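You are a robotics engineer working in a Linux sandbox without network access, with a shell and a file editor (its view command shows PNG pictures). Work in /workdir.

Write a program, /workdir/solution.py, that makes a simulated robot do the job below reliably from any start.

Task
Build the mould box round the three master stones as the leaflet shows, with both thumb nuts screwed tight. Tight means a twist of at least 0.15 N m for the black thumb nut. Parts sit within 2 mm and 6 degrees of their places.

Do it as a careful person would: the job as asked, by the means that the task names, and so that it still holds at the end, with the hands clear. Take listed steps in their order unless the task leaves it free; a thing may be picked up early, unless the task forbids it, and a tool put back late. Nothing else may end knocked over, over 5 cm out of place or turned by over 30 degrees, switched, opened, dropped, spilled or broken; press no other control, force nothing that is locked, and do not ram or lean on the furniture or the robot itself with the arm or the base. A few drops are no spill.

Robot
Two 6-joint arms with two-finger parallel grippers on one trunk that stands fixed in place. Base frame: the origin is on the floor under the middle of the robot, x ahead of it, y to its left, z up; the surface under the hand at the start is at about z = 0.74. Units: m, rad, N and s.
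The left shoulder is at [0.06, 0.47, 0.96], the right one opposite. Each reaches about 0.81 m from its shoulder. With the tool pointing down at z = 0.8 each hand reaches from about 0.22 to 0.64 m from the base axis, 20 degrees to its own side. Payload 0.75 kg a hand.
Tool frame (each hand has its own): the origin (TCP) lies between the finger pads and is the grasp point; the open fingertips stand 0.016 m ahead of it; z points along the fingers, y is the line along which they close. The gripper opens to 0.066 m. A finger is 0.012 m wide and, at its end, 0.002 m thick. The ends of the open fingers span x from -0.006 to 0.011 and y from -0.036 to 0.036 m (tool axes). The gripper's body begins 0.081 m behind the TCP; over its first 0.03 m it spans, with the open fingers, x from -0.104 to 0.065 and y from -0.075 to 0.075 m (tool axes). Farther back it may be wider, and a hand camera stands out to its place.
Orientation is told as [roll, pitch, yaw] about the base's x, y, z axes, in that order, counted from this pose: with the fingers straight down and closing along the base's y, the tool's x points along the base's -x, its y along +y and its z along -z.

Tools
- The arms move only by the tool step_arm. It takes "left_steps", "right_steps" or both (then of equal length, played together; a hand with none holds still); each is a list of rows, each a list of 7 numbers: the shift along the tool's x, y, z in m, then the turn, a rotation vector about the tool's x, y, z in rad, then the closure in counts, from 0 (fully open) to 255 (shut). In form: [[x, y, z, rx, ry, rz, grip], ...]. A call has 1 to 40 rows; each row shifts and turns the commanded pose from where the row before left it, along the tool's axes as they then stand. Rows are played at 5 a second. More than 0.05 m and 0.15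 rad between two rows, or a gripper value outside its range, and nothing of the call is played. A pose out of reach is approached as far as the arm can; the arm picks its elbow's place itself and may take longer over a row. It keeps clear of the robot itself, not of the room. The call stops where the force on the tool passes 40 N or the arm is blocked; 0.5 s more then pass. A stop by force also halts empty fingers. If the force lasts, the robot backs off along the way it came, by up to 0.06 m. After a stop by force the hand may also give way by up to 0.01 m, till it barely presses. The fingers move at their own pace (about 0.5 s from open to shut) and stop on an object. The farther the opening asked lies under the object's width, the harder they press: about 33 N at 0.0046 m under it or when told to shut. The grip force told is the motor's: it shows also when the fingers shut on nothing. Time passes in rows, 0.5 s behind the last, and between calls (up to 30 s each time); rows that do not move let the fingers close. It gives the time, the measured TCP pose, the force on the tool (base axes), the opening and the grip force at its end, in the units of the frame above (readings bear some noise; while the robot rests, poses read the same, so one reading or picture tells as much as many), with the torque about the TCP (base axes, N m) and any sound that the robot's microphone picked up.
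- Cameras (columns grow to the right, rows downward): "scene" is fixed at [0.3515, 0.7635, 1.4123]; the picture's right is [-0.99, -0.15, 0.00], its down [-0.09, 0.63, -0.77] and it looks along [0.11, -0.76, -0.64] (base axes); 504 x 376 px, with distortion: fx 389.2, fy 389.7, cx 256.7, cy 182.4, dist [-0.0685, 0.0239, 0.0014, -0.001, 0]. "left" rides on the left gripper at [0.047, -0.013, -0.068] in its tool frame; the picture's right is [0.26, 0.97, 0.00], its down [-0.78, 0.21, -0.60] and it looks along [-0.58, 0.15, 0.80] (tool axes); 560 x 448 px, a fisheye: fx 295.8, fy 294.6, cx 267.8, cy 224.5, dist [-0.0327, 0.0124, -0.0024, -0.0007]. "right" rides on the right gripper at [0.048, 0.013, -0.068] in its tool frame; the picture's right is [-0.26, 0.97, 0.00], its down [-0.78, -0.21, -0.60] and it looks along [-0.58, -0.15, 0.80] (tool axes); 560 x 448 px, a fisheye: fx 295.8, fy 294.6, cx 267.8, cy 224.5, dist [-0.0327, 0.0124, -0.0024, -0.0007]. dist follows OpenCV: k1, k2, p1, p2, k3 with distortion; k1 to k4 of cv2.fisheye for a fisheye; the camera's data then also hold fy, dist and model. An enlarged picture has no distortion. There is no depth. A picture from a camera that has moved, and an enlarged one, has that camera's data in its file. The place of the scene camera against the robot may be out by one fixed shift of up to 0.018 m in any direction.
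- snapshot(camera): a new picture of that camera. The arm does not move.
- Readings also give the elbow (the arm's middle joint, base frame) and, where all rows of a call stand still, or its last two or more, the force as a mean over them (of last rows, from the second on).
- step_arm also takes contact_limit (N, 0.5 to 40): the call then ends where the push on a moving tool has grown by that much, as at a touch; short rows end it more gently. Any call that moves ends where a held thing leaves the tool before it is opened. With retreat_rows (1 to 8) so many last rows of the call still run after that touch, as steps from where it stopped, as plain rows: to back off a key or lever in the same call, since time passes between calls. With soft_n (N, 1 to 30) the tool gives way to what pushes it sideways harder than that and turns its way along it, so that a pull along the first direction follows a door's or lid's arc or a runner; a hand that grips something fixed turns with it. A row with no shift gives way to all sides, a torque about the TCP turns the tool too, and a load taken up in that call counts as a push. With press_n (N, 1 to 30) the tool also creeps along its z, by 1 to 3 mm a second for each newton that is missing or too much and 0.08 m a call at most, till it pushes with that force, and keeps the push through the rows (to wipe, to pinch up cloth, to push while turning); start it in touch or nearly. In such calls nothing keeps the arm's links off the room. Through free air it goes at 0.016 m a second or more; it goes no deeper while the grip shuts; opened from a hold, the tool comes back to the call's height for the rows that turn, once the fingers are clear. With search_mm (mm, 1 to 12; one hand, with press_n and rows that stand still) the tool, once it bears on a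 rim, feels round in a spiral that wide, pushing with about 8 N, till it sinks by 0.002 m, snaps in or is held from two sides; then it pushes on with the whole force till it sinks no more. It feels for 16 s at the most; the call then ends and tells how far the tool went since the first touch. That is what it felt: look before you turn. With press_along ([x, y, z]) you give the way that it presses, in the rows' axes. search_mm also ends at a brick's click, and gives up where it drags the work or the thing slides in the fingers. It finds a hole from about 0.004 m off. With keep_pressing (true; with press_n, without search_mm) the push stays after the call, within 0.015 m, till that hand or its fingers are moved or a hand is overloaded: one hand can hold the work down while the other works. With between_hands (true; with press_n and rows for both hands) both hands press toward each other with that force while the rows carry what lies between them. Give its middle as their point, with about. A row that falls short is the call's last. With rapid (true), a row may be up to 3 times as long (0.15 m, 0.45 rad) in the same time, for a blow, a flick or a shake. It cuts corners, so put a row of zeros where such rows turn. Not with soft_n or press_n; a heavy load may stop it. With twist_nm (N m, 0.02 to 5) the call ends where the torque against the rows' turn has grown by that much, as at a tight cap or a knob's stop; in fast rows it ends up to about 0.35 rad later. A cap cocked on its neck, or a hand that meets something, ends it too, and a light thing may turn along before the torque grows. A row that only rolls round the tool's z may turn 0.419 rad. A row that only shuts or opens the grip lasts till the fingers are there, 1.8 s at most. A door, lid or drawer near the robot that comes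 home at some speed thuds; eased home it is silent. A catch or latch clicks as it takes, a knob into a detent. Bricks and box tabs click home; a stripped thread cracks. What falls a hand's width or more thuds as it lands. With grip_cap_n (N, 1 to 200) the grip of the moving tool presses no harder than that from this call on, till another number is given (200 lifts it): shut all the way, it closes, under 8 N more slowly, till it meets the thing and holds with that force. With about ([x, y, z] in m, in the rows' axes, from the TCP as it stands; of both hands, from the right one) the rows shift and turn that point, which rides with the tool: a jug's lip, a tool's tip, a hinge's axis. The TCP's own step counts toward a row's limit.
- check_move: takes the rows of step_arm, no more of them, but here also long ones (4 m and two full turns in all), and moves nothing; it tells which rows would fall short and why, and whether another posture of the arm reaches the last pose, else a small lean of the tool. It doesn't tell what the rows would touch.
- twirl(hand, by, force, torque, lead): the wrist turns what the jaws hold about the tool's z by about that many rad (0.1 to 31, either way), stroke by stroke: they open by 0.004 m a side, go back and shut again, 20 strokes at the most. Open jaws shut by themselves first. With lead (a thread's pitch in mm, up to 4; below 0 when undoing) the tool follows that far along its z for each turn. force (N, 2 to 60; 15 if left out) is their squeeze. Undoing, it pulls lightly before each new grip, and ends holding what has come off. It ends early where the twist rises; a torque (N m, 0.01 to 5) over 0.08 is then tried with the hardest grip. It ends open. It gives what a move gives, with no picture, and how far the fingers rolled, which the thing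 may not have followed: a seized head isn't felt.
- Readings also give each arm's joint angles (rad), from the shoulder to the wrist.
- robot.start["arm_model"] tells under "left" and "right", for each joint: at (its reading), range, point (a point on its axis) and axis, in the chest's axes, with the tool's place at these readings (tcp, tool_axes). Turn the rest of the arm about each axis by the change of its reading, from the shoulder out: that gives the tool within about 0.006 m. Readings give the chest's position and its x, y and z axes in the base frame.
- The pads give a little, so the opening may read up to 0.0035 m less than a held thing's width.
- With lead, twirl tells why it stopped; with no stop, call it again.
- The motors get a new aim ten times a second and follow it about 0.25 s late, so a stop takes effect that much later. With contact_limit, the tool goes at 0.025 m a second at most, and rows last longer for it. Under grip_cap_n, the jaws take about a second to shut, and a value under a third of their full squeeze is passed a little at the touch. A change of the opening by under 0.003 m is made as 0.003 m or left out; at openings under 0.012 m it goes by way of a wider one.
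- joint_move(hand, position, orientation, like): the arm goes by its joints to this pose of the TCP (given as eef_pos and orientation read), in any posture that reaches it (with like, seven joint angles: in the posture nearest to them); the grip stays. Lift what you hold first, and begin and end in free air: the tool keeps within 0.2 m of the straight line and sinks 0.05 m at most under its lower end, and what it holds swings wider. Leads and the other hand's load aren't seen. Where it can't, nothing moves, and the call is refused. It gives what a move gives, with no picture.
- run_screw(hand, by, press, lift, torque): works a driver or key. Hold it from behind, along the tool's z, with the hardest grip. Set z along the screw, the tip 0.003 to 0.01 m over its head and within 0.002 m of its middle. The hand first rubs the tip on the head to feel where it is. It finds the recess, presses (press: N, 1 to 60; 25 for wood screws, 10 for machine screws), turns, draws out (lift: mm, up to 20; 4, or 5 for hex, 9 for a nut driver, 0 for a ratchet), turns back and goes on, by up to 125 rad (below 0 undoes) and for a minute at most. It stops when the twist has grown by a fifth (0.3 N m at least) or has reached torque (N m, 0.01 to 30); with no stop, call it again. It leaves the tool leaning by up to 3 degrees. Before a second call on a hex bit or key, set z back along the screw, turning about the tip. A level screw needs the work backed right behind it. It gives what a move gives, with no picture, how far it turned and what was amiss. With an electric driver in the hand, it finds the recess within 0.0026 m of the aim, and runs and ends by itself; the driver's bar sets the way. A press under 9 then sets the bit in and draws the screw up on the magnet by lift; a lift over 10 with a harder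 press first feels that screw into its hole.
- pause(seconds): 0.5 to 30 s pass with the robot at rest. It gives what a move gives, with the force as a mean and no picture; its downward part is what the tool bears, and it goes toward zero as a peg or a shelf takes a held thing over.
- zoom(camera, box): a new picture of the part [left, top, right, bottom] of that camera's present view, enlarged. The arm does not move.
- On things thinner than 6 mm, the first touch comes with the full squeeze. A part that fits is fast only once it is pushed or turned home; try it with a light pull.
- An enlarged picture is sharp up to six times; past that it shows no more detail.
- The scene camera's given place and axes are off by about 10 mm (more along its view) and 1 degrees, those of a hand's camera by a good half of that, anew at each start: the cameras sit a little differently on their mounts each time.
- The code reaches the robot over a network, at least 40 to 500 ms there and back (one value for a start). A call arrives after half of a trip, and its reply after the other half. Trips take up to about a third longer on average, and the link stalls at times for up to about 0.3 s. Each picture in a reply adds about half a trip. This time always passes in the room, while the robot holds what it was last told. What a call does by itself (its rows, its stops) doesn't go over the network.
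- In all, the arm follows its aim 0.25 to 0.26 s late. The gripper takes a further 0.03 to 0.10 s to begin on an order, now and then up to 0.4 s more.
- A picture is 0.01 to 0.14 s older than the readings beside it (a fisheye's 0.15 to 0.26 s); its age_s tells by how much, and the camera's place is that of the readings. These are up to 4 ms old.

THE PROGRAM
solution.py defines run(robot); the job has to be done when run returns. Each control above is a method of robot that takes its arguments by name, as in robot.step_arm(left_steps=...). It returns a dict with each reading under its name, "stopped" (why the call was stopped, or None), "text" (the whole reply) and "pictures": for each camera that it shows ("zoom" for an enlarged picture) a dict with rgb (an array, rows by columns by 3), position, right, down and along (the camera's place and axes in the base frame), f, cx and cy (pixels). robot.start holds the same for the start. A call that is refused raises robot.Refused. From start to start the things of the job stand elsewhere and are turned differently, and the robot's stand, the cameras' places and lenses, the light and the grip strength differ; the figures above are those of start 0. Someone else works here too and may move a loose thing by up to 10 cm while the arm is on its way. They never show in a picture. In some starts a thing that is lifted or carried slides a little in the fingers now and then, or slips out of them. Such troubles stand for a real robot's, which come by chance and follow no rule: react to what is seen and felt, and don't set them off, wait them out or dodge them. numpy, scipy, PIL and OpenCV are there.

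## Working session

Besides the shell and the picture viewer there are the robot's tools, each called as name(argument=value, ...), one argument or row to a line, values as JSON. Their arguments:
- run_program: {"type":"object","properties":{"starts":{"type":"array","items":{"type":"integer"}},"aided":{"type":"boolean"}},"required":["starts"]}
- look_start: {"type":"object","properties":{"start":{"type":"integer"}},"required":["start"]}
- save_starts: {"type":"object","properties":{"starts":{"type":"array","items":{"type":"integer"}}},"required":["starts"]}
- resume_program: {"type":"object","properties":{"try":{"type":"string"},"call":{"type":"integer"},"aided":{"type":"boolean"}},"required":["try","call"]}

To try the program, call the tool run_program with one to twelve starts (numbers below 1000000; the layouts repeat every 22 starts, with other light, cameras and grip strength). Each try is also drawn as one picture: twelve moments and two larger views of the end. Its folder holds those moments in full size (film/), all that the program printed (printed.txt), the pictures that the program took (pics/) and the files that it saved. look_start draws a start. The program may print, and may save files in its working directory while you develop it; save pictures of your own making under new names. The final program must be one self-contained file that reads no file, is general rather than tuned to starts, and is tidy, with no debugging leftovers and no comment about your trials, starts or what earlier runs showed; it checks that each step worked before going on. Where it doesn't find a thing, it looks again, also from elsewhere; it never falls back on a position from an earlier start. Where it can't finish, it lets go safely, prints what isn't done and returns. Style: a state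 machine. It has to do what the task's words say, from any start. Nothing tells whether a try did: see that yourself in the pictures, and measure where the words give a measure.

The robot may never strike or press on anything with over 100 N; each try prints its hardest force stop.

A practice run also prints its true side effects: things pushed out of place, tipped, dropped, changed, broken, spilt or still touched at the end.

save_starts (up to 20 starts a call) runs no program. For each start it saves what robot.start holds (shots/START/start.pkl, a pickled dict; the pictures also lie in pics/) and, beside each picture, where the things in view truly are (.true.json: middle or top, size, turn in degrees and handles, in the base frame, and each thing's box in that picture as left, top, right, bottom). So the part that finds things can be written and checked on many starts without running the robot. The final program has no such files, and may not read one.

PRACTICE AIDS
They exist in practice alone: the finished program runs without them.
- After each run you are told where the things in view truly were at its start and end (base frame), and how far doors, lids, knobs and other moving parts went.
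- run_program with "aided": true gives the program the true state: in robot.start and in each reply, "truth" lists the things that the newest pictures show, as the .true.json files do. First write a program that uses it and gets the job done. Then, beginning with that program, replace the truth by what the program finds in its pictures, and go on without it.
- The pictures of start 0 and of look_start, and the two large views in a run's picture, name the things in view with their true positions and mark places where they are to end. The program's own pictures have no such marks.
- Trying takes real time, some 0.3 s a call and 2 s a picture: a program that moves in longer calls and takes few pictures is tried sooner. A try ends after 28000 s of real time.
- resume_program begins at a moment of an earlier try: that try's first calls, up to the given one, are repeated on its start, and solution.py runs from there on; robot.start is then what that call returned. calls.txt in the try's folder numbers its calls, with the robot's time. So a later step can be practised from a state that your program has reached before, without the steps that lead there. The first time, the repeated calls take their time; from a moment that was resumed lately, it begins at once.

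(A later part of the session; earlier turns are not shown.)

```bash
cd /workdir; wc -l src/*.py; cat src/h_find.py
```

```text
   123 src/a_math.py
   105 src/b_shapes.py
   270 src/c_vision.py
    82 src/d_kin.py
   193 src/e_parts.py
    78 src/f_calib.py
    85 src/g_arm.py
   195 src/h_find.py
   116 src/i_rig.py
    71 src/j_space.py
   217 src/k_bench.py
   259 src/l_plan.py
   246 src/m_skills.py
   351 src/n_job.py
  2391 total

# ---------------------------------------------------------------- finding things in pictures


def dark_areas(view):
    """Where the robot's own dark fingers and links may show."""
    brightness = cv2.GaussianBlur(view.rgb.mean(2), (0, 0), 1)
    dark = (brightness < np.percentile(brightness, 80) * 0.36).astype(np.uint8)
    return widened(cv2.morphologyEx(dark, cv2.MORPH_OPEN, np.ones((13, 13))), 15)


def search_base(view):
    """Rough place of the base, as the rectangle that is bluest against its surroundings, and how clear it is."""
    corners = box_corners(np.r_[-BASE_HALF, 0], np.r_[BASE_HALF, 0])[[0, 4, 6, 2]]
    rim, along = polyline(corners, closed=True, pitch=20 * MM)
    outward = np.cross(unit(along), Z) * 12 * MM
    probes = np.vstack([rim - outward, rim + outward])
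    pitch, low = 4 * MM, np.array([0.0, -0.7])
    cells = np.stack(np.meshgrid(np.arange(250), np.arange(350), indexing="ij"), -1).reshape(-1, 2)
    tones, shown = view.tones_at(np.c_[low + cells * pitch, np.full(len(cells), BASE_TOP - 5 * MM)])
    blue = np.where(shown, tones[:, 2] - tones[:, 1], np.nan).reshape(250, 350)
    places = np.stack(np.meshgrid(np.arange(0.3, 0.75, 0.008), np.arange(-0.35, 0.35, 0.008)), -1).reshape(-1, 2)
    best = 0.0, None
    for yaw in np.arange(-30, 31, 5) * DEG:
        index = ((places[:, None] + (probes @ about_z(yaw).T)[:, :2] - low) / pitch + 0.5).astype(int)
        inner, outer = np.split(blue[index[..., 0], index[..., 1]], 2, axis=1)
        merit = np.nan_to_num(np.clip((inner - outer - 0.1) / 0.3, -1, 1)).mean(1)
        if merit.max() > best[0]:
            best = merit.max(), np.r_[places[merit.argmax()], yaw]
    return best


WORK_LOW, WORK_HIGH = np.array([-0.228, -0.6]), np.array([0.18, 0.6])
# For each material: how far its hues scatter, and the least and most brightness that it shows.
SCATTER = {WOOD: (0.035, -1.2, 0.5), TABLE: (0.035, -0.7, 0.6), SLATE: (0.025, -1.3, 0.2), WHITE: (0.03, -0.7, 0.6),
           TEAL: (0.15, -1.5, 0.2), STONE: (0.03, -0.7, 0.35), ORANGE: (0.11, -1.5, 0.5), BLACK: (0.04, -2.5, -0.25)}
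WARMING = np.array([0.055, -0.085], np.float32)


def widened(mask, size):
    return cv2.dilate(mask.astype(np.uint8), np.ones((size, size), np.uint8)) > 0


class Colours:
    """A picture held against what the known things should look like."""

    def __init__(self, view, scene, board, limbs):
        self.view, self.eye = view, view.cam[:3, 3]
        u, v = np.meshgrid(np.arange(0.5, view.width, 2), np.arange(0.5, view.height, 2))
        pixels = np.c_[u.ravel(), v.ravel()]
        rays = view.rays(pixels)
        depth, material, upward = cast(self.eye, rays, scene)
        ground = apply(inv(board), view.on_level(pixels, TABLE_Z + 0.01))[:, :2]
        hidden = (material >= FINGER) | ~view.shows(pixels)
        hidden |= (material == TABLE) & ((ground < WORK_LOW) | (ground > WORK_HIGH)).any(1)
        for ball in limbs:
            offset = ball[:3] - self.eye
            hidden |= offset @ offset - np.maximum(rays @ offset, 0) ** 2 < (ball[3] + 0.02) ** 2
        self.depth, material, upward, hidden = (a.reshape(u.shape).repeat(2, 0).repeat(2, 1)[:view.height, :view.width]
                                                for a in (depth, material, upward, hidden))
        self.hidden = widened(hidden, 7)
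        plain = ~self.hidden & (material <= SLATE) & (upward > 0.9)
        balance = np.median(view.tones[plain] - LOOKS[material[plain]], 0) if plain.any() else 0
        self.tones = (view.tones - balance).astype(np.float32)
        misfits = {each: self.misfit(each) for each in SCATTER}
        unexplained = np.full(hidden.shape, 3.5, np.float32)
        for each, misfit in misfits.items():
            near = widened(material <= TABLE if each <= TABLE else material == each, 7)
            unexplained[near] = np.minimum(unexplained, misfit)[near]
        # From -1 where a pixel shows the known things to 1 where it shows that material in their stead.
        self.evidence = {each: np.clip((unexplained - misfit) / 1.5, -1, 1) * ~self.hidden for each, misfit in misfits.items()}

    def misfit(self, material):
        """How unlike the material each pixel is; shaded faces are tinted by the wood round them."""
        scatter, darkest, brightest = SCATTER[material]
        look = LOOKS[material].astype(np.float32)
        hue, brightness = self.tones[..., 1:] - look[1:], self.tones[..., 0]
        shade = np.clip(look[0] - brightness, 0, 1) * (3 if material == BLACK else 1) + 0.2
        hue = hue - np.clip(hue @ WARMING / (WARMING @ WARMING), 0, shade)[..., None] * WARMING
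        glare = brightness - np.clip(brightness, darkest, brightest)
        return np.minimum(np.sqrt((hue ** 2).sum(-1) / scatter ** 2 + (glare / 0.15) ** 2), 3.5)

    def in_plain_view(self, points):
        """Which points show from near by, with nothing in front of them or right beside them."""
        pixels, distance = self.view.project(points), np.linalg.norm(points - self.eye, axis=1)
        plain = self.view.shows(pixels, 30) & (distance < 0.33)
        u, v = pixels[plain].astype(int).T
        plain[plain] = ~widened(self.hidden, 45)[v, u] & (self.depth[v, u] > distance[plain] - 0.01)
        return plain

    def silhouette(self, shape, T):
        """The pixels that a thing would cover."""
        mask = np.zeros(self.depth.shape, np.uint8)
        for solid in shape.solids:
            pixels = np.clip(self.view.project(apply(T, solid.corners)), -2000, 2000)
            pixels -= 0.5 * unit(pixels - pixels.mean(0))
            cv2.fillConvexPoly(mask, cv2.convexHull((pixels * 16).astype(np.int32)), 1, shift=4)
        return mask

    def backing(self, kind, T):
        """Evidence for a part at this pose: its sum, its mean, and the share of the part that is in view."""
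        mask = self.silhouette(kind.shape, T) > 0
        shown = mask & ~self.hidden & (self.depth > norm(T[:3, 3] - self.eye) - 0.5 * kind.half.max())
        if not shown.any():
            return 0.0, 0.0, 0.0
        framed = self.view.shows(self.view.project(apply(T, kind.shape.corners))).mean()
        total = float(self.evidence[kind.material][shown].sum())
        return total, total / shown.sum(), framed * shown.sum() / mask.sum()


TIPS = np.array([np.eye(3)] + [rot(about_z(way * DEG) @ Y * tip * DEG) for way in range(0, 360, 45) for tip in range(5, 41, 4)])


def resting_poses(kind, R, place, slabs):
    """A part laid level on the slabs at a place, and tipped over their edge if that brings it lower."""
    points = kind.shape.filling @ R.T
    points = points[points[:, 2] < points[:, 2].min() + 6 * MM]

    def heights(tips):
        tipped = points @ np.swapaxes(tips, 1, 2)
        floor = np.full(tipped.shape[:2], TABLE_Z)
        for slab in slabs:
            solid = slab.shape.solids[0]
            over = (np.abs(apply(inv(slab.T), tipped + [*place, 0]) - solid.middle) < solid.half)[..., :2].all(-1)
            floor[over] = slab.T[2, 3] + solid.middle[2] + solid.half[2]
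        return (floor - tipped[..., 2]).max(1), np.ptp(floor)

    (level,), step = heights(TIPS[:1])
    poses = [pose([*place, level], R)]
    if step and not (kind is CONE and R[2, 2] > 0.9):
        height = heights(TIPS)[0]
        if height.min() < level - 0.3 * MM:
            poses.append(pose([*place, height.min()], TIPS[height.argmin()] @ R))
    return poses


def guess_poses(colours, evidence, kind, pixel, slabs):
    """Resting poses of a part near a pixel, each with the evidence that its silhouette gathers."""
    view, guesses = colours.view, []

    def slide(T, share):
        mask = colours.silhouette(kind.shape, T)
        x, y, w, h = cv2.boundingRect(mask)
        if not w:
            return 0.0, T
        r = int(share * max(w, h)) + 2
        window = cv2.getRectSubPix(evidence, (w + 2 * r, h + 2 * r), (x + (w - 1) / 2, y + (h - 1) / 2))
        _, total, _, shift = cv2.minMaxLoc(cv2.matchTemplate(window, mask[y:y + h, x:x + w].astype(np.float32), cv2.TM_CCORR))
        return total, pose(view.on_level(view.project(T[:3, 3]) + shift - r, T[2, 3])[0], T[:3, :3])

    middle = view.on_level(pixel, BASE_TOP - 5 * MM)[0]
    rough = [(*slide(pose(middle, R), 0.5), R, odds) for R, odds in attitudes(kind)]
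    for _, T, R, odds in sorted(rough, key=lambda guess: -guess[0] * guess[3])[:5]:
        for T in resting_poses(kind, R, T[:2, 3], slabs):
            total, T = slide(T, 0.2)
            guesses.append((total * odds, odds, kind, T, norm(T[:3, :3] - R) > 1e-6))
    return guesses


def find_parts(colours, kinds, scene, slabs):
    """The loose parts of these kinds that the picture shows, each as its kind, its pose and how sure that is."""
    view, found = colours.view, []
    evidence = {kind.material: colours.evidence[kind.material].copy() for kind in kinds}
    blobs = (np.max(list(evidence.values()), 0) > 0.6).astype(np.uint8)
    blobs = cv2.morphologyEx(blobs, cv2.MORPH_OPEN, np.ones((5, 5), np.uint8))
    pixel_area = (colours.depth / view.focal[0]) ** 2 * (colours.depth < 0.5)
    for _ in range(10):
        count, labels = cv2.connectedComponents(blobs)
        areas = np.bincount(labels.ravel(), pixel_area.ravel())[1:]
        if count < 2 or areas.max() < 120 * MM ** 2:
            break
        blob = labels == areas.argmax() + 1
        core = np.array(cv2.minMaxLoc(cv2.distanceTransform(blob.astype(np.uint8), cv2.DIST_L2, 3))[3], float)
        guesses = [guess for kind in kinds
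                   if evidence[kind.material][blob].mean() > 0.2 and areas.max() > 0.8 * kind.half[0] * kind.half[2]
                   for guess in guess_poses(colours, evidence[kind.material], kind, core, slabs)]
        guesses.sort(key=lambda guess: -guess[0])
        best = 0.0, None
        for total, odds, kind, T, tipped in guesses[:5]:
            if total > 0.8 * guesses[0][0]:
                cov = spread((2, 2, 1.5), (5, 5, 8) if tipped else (0.7, 0.7, 8))
                fit = fit_edges(view, [Thing(kind.shape, T)], [], scene, T[:3, 3], cov, spacing=2.5)
                T = nudged(T, fit.twist)
                total, mean, share = colours.backing(kind, T)
                merit = total * odds * (0.3 + fit.score) * (0.5 + share)
                if mean > 0.35 and share > 0.6 and fit.score > 0.25 and merit > best[0]:
                    best = merit, (kind, T, mean * share ** 3 * fit.score * np.sqrt(fit.count))
        if best[1]:
            found.append(best[1])
            covered = widened(colours.silhouette(best[1][0].shape, best[1][1]), 9)
            blob = covered if (covered & blob).any() else blob
            for own in evidence.values():
                own[covered] = np.minimum(own[covered], 0)
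        blobs[blob] = 0
    return found
```

```bash
cd /workdir; cat src/k_bench.py
```

```text
# ---------------------------------------------------------------- what is known of the bench


class Seat:
    """Where a part belongs on the base, and the heights over that place at which it meets a rim."""

    def __init__(self, kind, name, place, rims, yaw=0.0):
        self.kind, self.name, self.rims = kind, name, np.array(rims) * MM
        self.local = pose(place, about_z(yaw))


def all_seats():
    """The seats, step by step in the leaflet's order."""
    ends = ("left", "right")
    return [[Seat(kind, kind.name, [0, y, 4 * MM], [5]) for kind, (_, _, y) in zip(STONES, RECESSES.values())],
            [Seat(CONE, f"cone of the {name} stone", [0, y, 18.7 * MM], [13.3]) for name, (_, _, y) in RECESSES.items()],
            [Seat(LONG, f"{name} long wall", [x, 0, 20 * MM], [5], np.pi / 2)
             for name, x in (("far", GROOVE_X), ("near", -GROOVE_X))],
            [Seat(CROSS, f"cross wall {i + 1}", [0, y, 22.5 * MM], [45, 22.5]) for i, y in enumerate(NOTCHES[::-1])],
            [Seat(NUT, f"{name} thumb nut", [0, y, 59 * MM], [6]) for name, y in zip(ends, (STUD_Y, -STUD_Y))]]


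class Part:
    """A part of the kit: its pose, unless it is lost or held, and the seat that it is in."""

    def __init__(self, kind):
        self.kind, self.shape = kind, kind.shape
        self.T = self.seat = self.local = None
        self.sureness, self.tries, self.turned, self.tight = 0.0, 0, 0.0, False


def alike(kind, T, reference):
    """Of the poses in which a part looks as it does at T, the one nearest to the reference."""
    if kind is NUT and T[:3, 2] @ reference[:3, 2] < 0:
        T = T @ pose(rotation=about_x(np.pi))
    M = T[:3, :3].T @ reference[:3, :3]
    angle = np.arctan2(M[1, 0] - M[0, 1], M[0, 0] + M[1, 1])
    return T @ pose(rotation=about_z(angle if kind.round else np.pi * np.round(angle / np.pi)))


def misfit(kind, T, goal):
    """How far the foot of a part at T is to the side of where it belongs, and the least and most that it is above."""
    a, b, h = kind.half
    foot = np.array([[0, 0, -h]]) if kind is CONE else ring(a, b, -h, 8)
    off = apply(T, foot) - apply(alike(kind, goal, T), foot)
    return float(np.hypot(*off[:, :2].T).max()), float(off[:, 2].min()), float(off[:, 2].max())


def refine(views, thing, hiders, pivot, cov):
    """Fits one thing's pose to pictures in turn; gives the pose and the share of its edges that showed."""
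    T, scores = thing.T, []
    for view in views:
        fit = fit_edges(view, [Thing(thing.shape, T)], [], hiders, pivot, cov, spacing=3.0)
        keep(view, fit)  #D
        if fit.count >= 20:
            scores.append(fit.score)
        if fit.count >= 20 and fit.score > 0.25:
            T = nudged(pose(pivot), fit.twist) @ pose(-pivot) @ T
            pivot = pivot + fit.twist[:3]
            cov = np.linalg.inv(np.linalg.inv(cov) + fit.info / 4)
    return T, float(np.mean(scores)) if scores else 0.0


# Points over the work area, in the board's frame, by which the search keeps track of what it has seen.
CELLS = np.array(list(product(np.arange(-0.19, 0.16, 0.038), np.arange(-0.54, 0.55, 0.04), [2 * MM])))


class Bench:
    """The base, the board and the parts, as the cameras have shown them."""

    def __init__(self, rig):
        self.rig, self.board, self.astray = rig, None, False
        self.steps = all_seats()
        self.parts = [Part(seat.kind) for step in self.steps for seat in step]
        self.unseen, self.focus = np.ones(len(CELLS), bool), None

    @property
    def base(self):
        return self.rig.calibration.base()

    def of_kind(self, kind):
        return [part for part in self.parts if part.kind is kind]

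    def occupant(self, seat):
        return next((part for part in self.parts if part.seat is seat), None)

    def is_free(self, seat, comer):
        """Whether a seat is empty, with no loose part but the comer lying in the way."""
        loose = [part for part in self.parts if part.T is not None and not part.seat and part is not comer]
        return not self.occupant(seat) and gaps(load_balls(seat.kind, self.seat_pose(seat)), loose).min() > 0

    def open_step(self):
        """The seats of the first step that isn't done."""
        return next((step for step in self.steps if not all(map(self.occupant, step))), [])

    def take_as_seated(self, part):
        """Counts a part as seated if it was seen in a free seat of the open step; tells whether it was."""
        for seat in self.open_step():
            if seat.kind is part.kind and not self.occupant(seat) and tilt_of(alike(part.kind, part.T, self.base)) < 15 * DEG:
                aside, low, high = misfit(part.kind, part.T, self.seat_pose(seat))
                if aside < 30 * MM:  #D
                    log("VERIFY", seat.name, np.array([aside, low, high]) * 1e3, tilt_of(part.T) / DEG)  #D
                if aside < 2.5 * MM and high < 2.5 * MM:
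                    place = alike(part.kind, self.seat_pose(seat), part.T)
                    play = np.clip((part.T - place)[:3, 3] * [0.4, 0.4, 0], -0.4 * MM, 0.4 * MM)
                    part.seat, part.local, part.tries = seat, inv(self.base) @ shifted(place, play), 0
                    return True
        return False

    def missing(self):
        return [part for part in self.parts if part.T is None and all(arm.part is not part for arm in self.rig.arms)]

    def lose(self, part, near):
        """Notes that a part isn't where it was, so that the search starts afresh round that place."""
        part.T = part.seat = None
        self.unseen[:], self.focus = True, apply(inv(self.board), near)

    def next_cell(self):
        """The likeliest place for a missing part that hasn't been looked at."""
        cost = 3 * np.linalg.norm(CELLS[:, :2] - np.clip(CELLS[:, :2], BOARD_LOW, BOARD_HIGH), axis=1)
        if self.focus is not None:
            cost += np.linalg.norm(CELLS - self.focus, axis=1)
        else:
            cost -= 0.01 * (self.unseen & (np.linalg.norm(CELLS[:, None] - CELLS, axis=2) < 0.08)).sum(1)
        index = np.where(self.unseen, cost, np.inf).argmin()
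        self.unseen[index] = False
        return apply(self.board, CELLS[index])

    def lay_out(self):
        """Takes the board to lie square under the base, with the walls in their racks."""
        self.board = self.base
        for kind, racks in ((LONG, LONG_RACKS), (CROSS, CROSS_RACKS)):
            for part, place in zip(self.of_kind(kind), racks):
                part.T = self.board @ pose([*place, kind.half[2] - BASE_HEIGHT])

    def slabs(self):
        return [Thing(BOARD_SHAPE, self.board), Thing(BASE_SHAPE, self.base)]

    def things(self, without=()):
        """Everything on the table whose place is known."""
        if self.board is None:
            return []
        for part in self.parts:
            if part.seat:
                part.T = self.base @ part.local
        room = [Thing(thing.shape, self.board @ thing.T) for thing in ROOM] + [TRUNK]
        return self.slabs() + room + [part for part in self.parts if part.T is not None and part not in without]

    def hand_things(self):
        """The fingers of both hands, and what they hold."""
        held = [Thing(arm.part.shape, arm.tool @ arm.grip) for arm in self.rig.arms if arm.part]
        return held + [finger for arm in self.rig.arms for finger in fingers(arm.tool, arm.width)]

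    def stones_under(self, seat):
        """The seated stone that a cone's seat is in, if any."""
        return [part for part in self.parts if seat.kind is CONE and part.kind in STONES
                and part.seat and abs(part.local[1, 3] - seat.local[1, 3]) < 0.02]

    def seat_pose(self, seat):
        """Where a seat truly is, going by the parts that form it."""
        local = seat.local.copy()
        for stone in self.stones_under(seat):
            local[:2, 3] = stone.local[:2, 3]
        walls = [part.local for part in self.of_kind(LONG) if part.seat]
        if seat.kind is CROSS and walls:
            local[1, 3] += np.mean(walls, 0)[1, 3]
        return self.base @ local

    def locate(self, arm, view, whole_kit=False):
        """Corrects the calibration by the base and what sits in it; tells whether the base showed."""
        things = self.things()
        anchors = things[1:2] + [part for part in self.parts if part.seat and part.kind is not NUT]
        if whole_kit:
            anchors += things[:1] + [part for part in self.parts if part.kind in WALLS]
        fit = self.rig.locate(arm, view, anchors, [t for t in things if t not in anchors] + self.hand_things())
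        log("locate", fit, self.rig.calibration.x[:3] * 1e3)  #D
        keep(view, fit)  #D
        self.astray = not fit.taken and (self.astray or fit.count >= 150 and fit.score < 0.23)
        if whole_kit:
            self.lay_out()
        return fit.taken

    def colours(self, arm, view, without):
        other = self.rig.other(arm)
        scene = self.things(without) + self.hand_things()
        return Colours(view, scene, self.board, limb_balls(other.link, other.q, other.width)), scene

    def scan(self, arm, view, kinds):
        """Brings the loose parts of these kinds up to date with a picture; gives those that it showed."""
        held = [each.part for each in self.rig.arms]
        loose = [part for part in self.parts if part.kind in kinds and not part.seat and part not in held
                 and (part.T is None or part.kind not in WALLS)]
        colours, scene = self.colours(arm, view, loose)
        for part in loose:
            if part.T is not None:
                _, mean, share = colours.backing(part.kind, part.T)
                if share > 0.6 and mean < -0.3:
                    self.lose(part, part.T[:3, 3])
        if kinds == KINDS:
            self.unseen &= ~colours.in_plain_view(apply(self.board, CELLS))
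        shown = []
        for kind, T, sureness in find_parts(colours, {part.kind for part in loose}, scene, self.slabs()) if loose else ():
            log("found", kind.name, T, sureness)  #D
            rivals = [part for part in loose if part.T is not None and part not in shown
                      and part.kind.material == kind.material and norm(part.T[:3, 3] - T[:3, 3]) < 0.02]
            if any(part.sureness > sureness and part.kind is not kind for part in rivals):
                continue
            free = [part for part in loose if part.kind is kind and part not in shown]
            part = min(free, key=lambda p: (p not in rivals, p.T is not None, p.sureness), default=None)
            if part is None or part.T is not None and part.sureness > sureness * (1.3 if part in rivals else 1):
                continue
            for rival in rivals:
                rival.T = None
            part.T, part.sureness = T, sureness
            shown.append(part)
        return shown
```

```bash
cd /workdir; cat src/n_job.py
```

```text
# ---------------------------------------------------------------- the job

# Where the hands look first: a point in the base's frame on the hand's own side, distance, lean and turn.
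SURVEY = (((0, 0.05), 0.24, 20, -20), ((-0.12, 0.08), 0.24, 0, 40), ((-0.09, 0.33), 0.24, 0, -20), ((0.06, 0.37), 0.24, 20, 20))
EASY_REACH, DRAW = 0.545, 28 * MM
MOST_SETBACKS, MOST_TRIES, MOST_SWEEPS, MOST_ROUNDS = 20, 8, 3, 300


class Job:
    """The state machine: each state does one thing, checks it and returns the state that follows."""

    def __init__(self, robot):
        self.rig = Rig(robot)
        self.bench = Bench(self.rig)
        self.hands = Hands(self.rig, self.bench)
        self.random = np.random.default_rng(0)
        self.leg = self.stroke = None
        self.setbacks = self.sweeps = self.rounds = self.draws = 0

    def run(self, state):
        while state:
            checkpoint(self, state)  #D
            try:
                state = state()
            except (Setback, self.rig.robot.Refused) as setback:
                log("SETBACK", setback)  #D
                print("Setback:", setback)
                self.setbacks += 1
                state = self.recover if self.setbacks < MOST_SETBACKS + 5 else None
        self.report()

    # ------------------------------------------------------------ looking

    def find_base(self):
        """Looks for the base from above with each hand."""
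        rig, bench = self.rig, self.bench
        first = bench.board is None
        for y, arm in product((0.12, 0.0, 0.2), rig.free_arms()):
            arm.opening = FULL_OPENING
            self.hands.visit(arm, natural(arm, [0.36, y * arm.sign, 1.0], 0, 30 * DEG * arm.sign))
            rig.align_fingers(arm)
            view = rig.picture(arm)
            view.blind |= dark_areas(view)
            clearness, place = search_base(view)
            log("base", clearness, place)  #D
            if clearness > 0.25:
                rig.calibration.x[:3] = place
                rig.calibration.doubt_base(10 * MM, 3 * DEG)
                if first:
                    bench.lay_out()
                if bench.locate(arm, view, whole_kit=first):
                    return self.survey if first else self.choose
                if first:
                    bench.board = None
        raise Setback("the base is not to be seen")

    def survey(self):
        """Looks the bench over with each hand, which also tells how the arms' readings are off."""
        bench = self.bench
        for arm in self.rig.arms:
            for (x, y), distance, lean, turn in (((0, 0.03), 0.33, 0, 0), *SURVEY):
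                view = self.hands.look(arm, apply(bench.base, [x, y * arm.sign, 0]), distance, lean, turn * arm.sign)
                if view and bench.locate(arm, view, whole_kit=True) and distance < 0.3:
                    bench.scan(arm, view, KINDS)
        return self.choose

    def check_base(self):
        """Measures afresh where the base stands, after it may have been moved."""
        self.rig.calibration.doubt_base(4 * MM, 2 * DEG)
        for arm in sorted(self.rig.free_arms(), key=lambda arm: arm.parked):
            view = self.hands.look(arm, apply(self.bench.base, [0, 0.04 * arm.sign, 0]), 0.26, 10, -20 * arm.sign)
            if view and self.bench.locate(arm, view):
                self.bench.scan(arm, view, KINDS)
                return self.choose
        return self.find_base

    def search(self):
        """Looks at the likeliest place for a missing part."""
        bench = self.bench
        point = bench.next_cell()
        for arm in sorted(self.rig.arms, key=lambda arm: -arm.sign * point[1] - 0.1 * (not arm.parked)):
            view = self.hands.look(arm, point, 0.24, self.random.uniform(0, 25), self.random.uniform(-50, 50))
            if view:
                bench.locate(arm, view)
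                bench.scan(arm, view, KINDS)
                break
        return self.choose

    # ------------------------------------------------------------ building

    def choose(self):
        """Picks what to do next for the first step that isn't done."""
        bench, seats = self.bench, self.bench.open_step()
        self.rounds += 1
        if self.leg and self.leg.arm.part:
            return self.carry
        if self.setbacks >= MOST_SETBACKS or self.rounds > MOST_ROUNDS or any(part.tries > MOST_TRIES for part in bench.parts):
            return self.withdraw
        if bench.astray:
            return self.check_base
        if bench.missing() and bench.unseen.any():
            return self.search
        if not seats:
            return self.choose_nut
        if seats[0].kind is CONE and norm(self.draw_due()) > DRAW / 2:
            return self.draw_base
        self.leg = seats[0].kind in WALLS and clearing_leg(bench) or next_leg(bench, seats, self.random)
        if self.leg and self.leg.cost < NO_WAY:
            return self.approach
        log("NO WAY", self.leg and self.leg.part.T)  #D
        if self.leg:
            bench.lose(self.leg.part, self.leg.part.T[:3, 3])
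        bench.unseen[:] = True
        self.sweeps += 1
        return self.search if self.sweeps <= MOST_SWEEPS else self.withdraw

    def draw_due(self):
        """How far a base that stood at the arms' full stretch has yet to come nearer, and a cross wall's place midway between them."""
        first = self.bench.board[:3, 3]
        aside = np.clip(min(first[1] + NOTCHES, key=abs), -DRAW / 2, DRAW / 2)
        return (first - [DRAW, aside, 0] - self.bench.base[:3, 3]) * (first[0] > EASY_REACH and self.draws < 3)

    def draw_base(self):
        """Draws the base nearer by its rim, pulling in line with its middle."""
        bench, hands, shift = self.bench, self.hands, self.draw_due()
        self.draws += 1
        rim, things = bench.base @ RIM_PLACE, [thing for thing in bench.things() if thing.shape is not BASE_SHAPE]
        tools = (RIM_PLACE @ RIM.turns)[None] @ RIM.holds[:, None]
        levers = np.cross(tools[..., :3, 3], unit(shift))[..., 2]
        cost = sum(Station(bench, RIM, T, things).tables for T in (rim, shifted(rim, shift)))
        cost += RIM.hold_costs[:, None] + (levers / 0.03) ** 2
        if not np.isfinite(cost.min()):
            return self.choose
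        arm, hold, turn = np.unravel_index(cost.argmin(), cost.shape)
        arm, tool = self.rig.arms[arm], tools[hold, turn]
        log("draw", arm.side, tool, cost.min(), shift * 1e3)  #D
        arm.opening = RIM.opening
        hands.visit(arm, raised(bench.base @ tool, 0.045))
        for height in (0.012, 0):
            hands.located_view(arm)
            hands.close_in(arm, *(raised(bench.base @ tool, height + above) for above in (0.009, 0)))
        self.rig.set_fingers(arm, 0, grip_cap_n=HARD_GRIP)
        log("width", arm.width * 1e3)  #D
        hands.check_hold(arm, RIM)
        self.rig.calibration.x[:2] += hands.pull(arm, shift)[:2]
        hands.let_go(arm, RIM.opening)
        return self.check_base

    def approach(self):
        """Goes over the part and makes sure that it lies as the carry was planned."""
        leg, bench = self.leg, self.bench
        arm, part, kind = leg.arm, leg.part, leg.part.kind
        log("leg", arm.side, kind.name, leg.start, "to", leg.station.seat and leg.station.seat.name, leg.hold, leg.cost)  #D
        arm.opening = kind.opening
        self.hands.visit(arm, raised(leg.start @ leg.hold, 0.045))
        view = self.hands.located_view(arm)
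        if kind not in WALLS and not part.seat:
            bench.scan(arm, view, [each for each in KINDS if each.material == kind.material])
        if part.T is not None and not self.hands.sight(arm, part, view, spread(2, (2, 2, 3))):
            part.tries += 1
            bench.lose(part, part.T[:3, 3])
        if part.T is None or not part.seat and bench.take_as_seated(part):
            return self.choose
        planned, leg.start = leg.start, alike(kind, part.T, leg.start)
        change = between(planned, leg.start)
        return self.choose if norm(change[:3]) > 10 * MM or norm(change[3:]) > 12 * DEG else self.grasp

    def grasp(self):
        """Takes the part and lifts it."""
        leg = self.leg
        arm, part, tool = leg.arm, leg.part, leg.start @ leg.hold
        self.hands.close_in(arm, raised(tool, 0.03), tool)
        self.hands.take_hold(arm, part, leg.start)
        self.hands.lift(arm, 0.05)
        self.hands.gauge(arm, 0)
        return self.carry

    def carry(self):
        """Brings the part over its place, turned so that the arm does best with the hold that it has."""
        leg, bench = self.leg, self.bench
        arm, kind, station = leg.arm, leg.part.kind, leg.station
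        place = bench.seat_pose(station.seat) if station.seat else station.T
        cost = hold_costs(arm, kind, place, inv(arm.grip)[None], bench.things())[0]
        if not np.isfinite(cost.min()):
            cost = hold_costs(arm, kind, place, leg.hold[None], bench.things())[0]
        leg.goal = place @ kind.turns[cost.argmin()]
        height = (station.seat.rims[0] if station.seat else 0) + 0.018
        self.hands.visit(arm, shifted(leg.goal, height * Z) @ inv(arm.grip))
        if station.seat and kind in WALLS:
            self.hands.post_witness(arm, leg.goal)
        return self.insert if station.seat else self.lay_down

    def lay_down(self):
        """Leaves the part on the board, or a wall in its rack, for another hold."""
        arm, part, goal, hands = self.leg.arm, self.leg.part, self.leg.goal, self.hands
        hands.gauge(arm)
        if part.kind in WALLS:
            hands.settle(arm, shifted(goal, (RACK_HEIGHT + 2.5 * MM) * Z), 0.5 * MM)
            hands.feel_in(arm, goal, RACK_HEIGHT, (0, 1.2, 2.2, 3.2))
        self.rig.line(arm, shifted(goal, -1.5 * MM * Z) @ inv(arm.grip), free=False)
        hands.let_go(arm, part.kind.opening)
        part.sureness = 0.0
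        return self.choose

    def insert(self):
        """Works the part into its seat, measuring afresh before each go and casting about more widely after each miss."""
        leg, bench, hands = self.leg, self.bench, self.hands
        arm, kind, seat = leg.arm, leg.part.kind, leg.station.seat
        for attempt in range(MOST_TRIES + 1):
            self.rig.calibration.doubt_base(1 * MM, 0.3 * DEG)
            hands.gauge(arm, 0.035 if attempt < 2 else 0)
            goal = alike(kind, bench.seat_pose(seat), leg.goal)
            aside, low, high = misfit(kind, arm.tool @ arm.grip, goal)
            log("INSERT", attempt, np.array([aside, low, high]) * 1e3, between(goal, arm.tool @ arm.grip) * UNITS)  #D
            if high < min(seat.rims[-1] / 2, 4 * MM) + (kind in STONES) * min(attempt, 4) * 0.4 * MM and aside < 6 * MM:
                return self.release
            rim = max((rim for rim in seat.rims if rim < high + 2.5 * MM), default=0)
            if attempt == MOST_TRIES:
                raise Setback(f"the {kind.name} doesn't go in")
            goal = shifted(goal, self.random.uniform(-1, 1, 3) * [1, 1, 0] * max(attempt - 2, 0) * 0.6 * MM)
            if not rim:
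                hands.push_home(arm, goal)
            elif kind is LONG:
                hands.heel_in(arm, goal, 1.5 + 0.5 * (attempt % 4))
                hands.push_home(arm, goal)
            elif kind in STONES:
                hands.heel_in(arm, goal, 1.5 * (attempt > 0))
                if hands.height(arm, goal) < rim - 2.5 * MM or hands.feel_in(arm, goal, rim, (2,)):
                    hands.push_home(arm, goal)
            else:
                hands.settle(arm, shifted(goal, (rim + (2.5 + 0.4 * attempt) * MM) * Z), 0.5 * MM)
                if low > rim + 9 * MM:
                    continue
                if not hands.feel_in(arm, goal, rim, (0, 1.2, 2.2)):
                    self.rig.line(arm, shifted(goal, (rim + 5.5 * MM) * Z) @ inv(arm.grip))
                elif rim == seat.rims[-1]:
                    hands.push_home(arm, goal)

    def release(self):
        """Lets the part go and looks whether it sits."""
        leg, bench = self.leg, self.bench
        arm, part, seat = leg.arm, leg.part, leg.station.seat
        self.hands.let_go(arm, part.kind.opening)
        self.rig.calibration.doubt_base(0.4 * MM, 0.15 * DEG)
        eye, cov = (self.hands.witness, HELD_WALL / 2) if self.hands.witness else (arm, spread(1.5, (3, 3, 1)))
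        part.T = alike(part.kind, bench.seat_pose(seat), part.T)
        view = self.hands.located_view(eye)
        part.T = alike(part.kind, bench.seat_pose(seat), part.T)
        if self.hands.sight(eye, part, view, cov):
            bench.take_as_seated(part)
        else:
            bench.lose(part, part.T[:3, 3])
        return self.choose

    # ------------------------------------------------------------ screwing the nuts tight

    def choose_nut(self):
        """Takes a hand over the next nut that isn't tight."""
        nut = next((nut for nut in self.bench.of_kind(NUT) if not nut.tight), None)
        if nut is None:
            return self.withdraw
        self.stroke = stroke = best_stroke(self.bench, nut)
        log("stroke", stroke.arm.side, stroke.tools[0], stroke.step * (len(stroke.tools) - 1) / DEG)  #D
        stroke.arm.opening = NUT.opening
        self.hands.visit(stroke.arm, raised(self.bench.seat_pose(nut.seat) @ stroke.tools[0], 0.04))
        return self.turn_nut

    def turn_nut(self):
        """Turns the nut on by a stroke, or until it resists; then it is wrenched in short strokes until it holds firm."""
        stroke, rig, hands = self.stroke, self.rig, self.hands
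        arm = stroke.arm
        rig.calibration.doubt_base(1 * MM, 0.3 * DEG)
        hands.located_view(arm)
        truth(self.bench, NUT, stroke.nut.T)  #D
        tools = stroke.poses(self.bench.seat_pose(stroke.nut.seat))
        hands.close_in(arm, tools[0])
        rig.set_fingers(arm, 0, grip_cap_n=HARD_GRIP if stroke.peaks else NUT_GRIP)
        if not grips(arm, NUT):
            return self.check_nut
        free = np.median(stroke.free_twists)
        if stroke.peaks:
            done, twists = hands.wrench(arm, tools[1:7], 1, free + AMPLE_TWIST)
        else:
            done, twists = hands.wrench(arm, tools[1:], 4 if stroke.nut.turned < FREE_TURN else 2, free + FIRM_TWIST)
        stroke.note(done, twists)
        if stroke.held_firm() or stroke.is_spent():
            return self.check_nut
        rig.set_fingers(arm, NUT.opening)
        rig.follow(arm, arm.joints_for(tools[done - 1::-1]))
        return self.turn_nut

    def check_nut(self):
        """Lets the nut go and looks whether it has come down its stud."""
        arm, nut, bench = self.stroke.arm, self.stroke.nut, self.bench
        self.hands.let_go(arm, NUT.opening)
        self.rig.calibration.doubt_base(1 * MM, 0.3 * DEG)
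        view = self.hands.located_view(arm)
        place = bench.seat_pose(nut.seat)
        nut.T, nut.tries = shifted(place, -NUT_TRAVEL / 2 * Z), nut.tries + 2
        shown = self.hands.sight(arm, nut, view, spread((1.5, 1.5, 3), 1))
        log("NUT", self.stroke.turned / 2 / np.pi, np.array(self.stroke.peaks) * 100, shown, between(place, nut.T) * UNITS)  #D
        nut.local = inv(bench.base) @ nut.T
        nut.tight = self.stroke.held_firm() and (nut.T[2, 3] < place[2, 3] - NUT_TRAVEL / 3 or nut.tries > 2)
        if not nut.tight and not shown:
            bench.lose(nut, place[:3, 3])
        return self.choose

    # ------------------------------------------------------------ when things go wrong, and the end

    def recover(self):
        """Gets the hands clear; a part that is still held gets another go, and is then taken back."""
        leg, bench = self.leg, self.bench
        for arm in self.rig.arms:
            if arm.part and not grips(arm, arm.part.kind):
                part, arm.part = arm.part, None
                near = [T for T in (leg.start, leg.goal) if T is not None and norm((T - arm.tool @ arm.grip)[:2, 3]) < 0.015]
                bench.lose(part, arm.tool[:3, 3])
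                part.T, part.sureness = near[0] if near and part.kind in WALLS else None, 0.0
            if arm.part:
                leg.setbacks += 1
                if leg.setbacks == 2:
                    for stone in bench.stones_under(leg.station.seat) if leg.station.seat else ():
                        stone.seat, stone.sureness = None, 0.0
                    leg.station = leg.source
                if leg.setbacks < 4:
                    self.hands.lift(arm, 0.05)
                    return self.check_base if bench.astray else self.carry
                self.hands.set_down(arm)
            elif not arm.parked and arm.tool[2, 3] < BASE_TOP + 0.12:
                self.hands.let_go(arm, min(max(arm.opening, arm.width + 12 * MM), FULL_OPENING))
        if self.setbacks >= MOST_SETBACKS:
            return self.withdraw
        return self.find_base if bench.board is None else self.check_base

    def withdraw(self):
        """Takes both hands clear."""
        for arm in sorted(self.rig.arms, key=lambda arm: arm.parked):
            self.hands.park(arm)
        return None

    def report(self):
        seats = [seat for step in self.bench.steps for seat in step]
        undone = [f"the {seat.name} is not in place" for seat in seats if not self.bench.occupant(seat)]
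        undone += [f"the {nut.seat.name} is not tight" for nut in self.bench.of_kind(NUT) if nut.seat and not nut.tight]
        print("Not done: " + "; ".join(undone) if undone else "The mould box is built and both nuts are tight.")


def run(robot):
    job = Job(robot)
    job.run(job.find_base)
```

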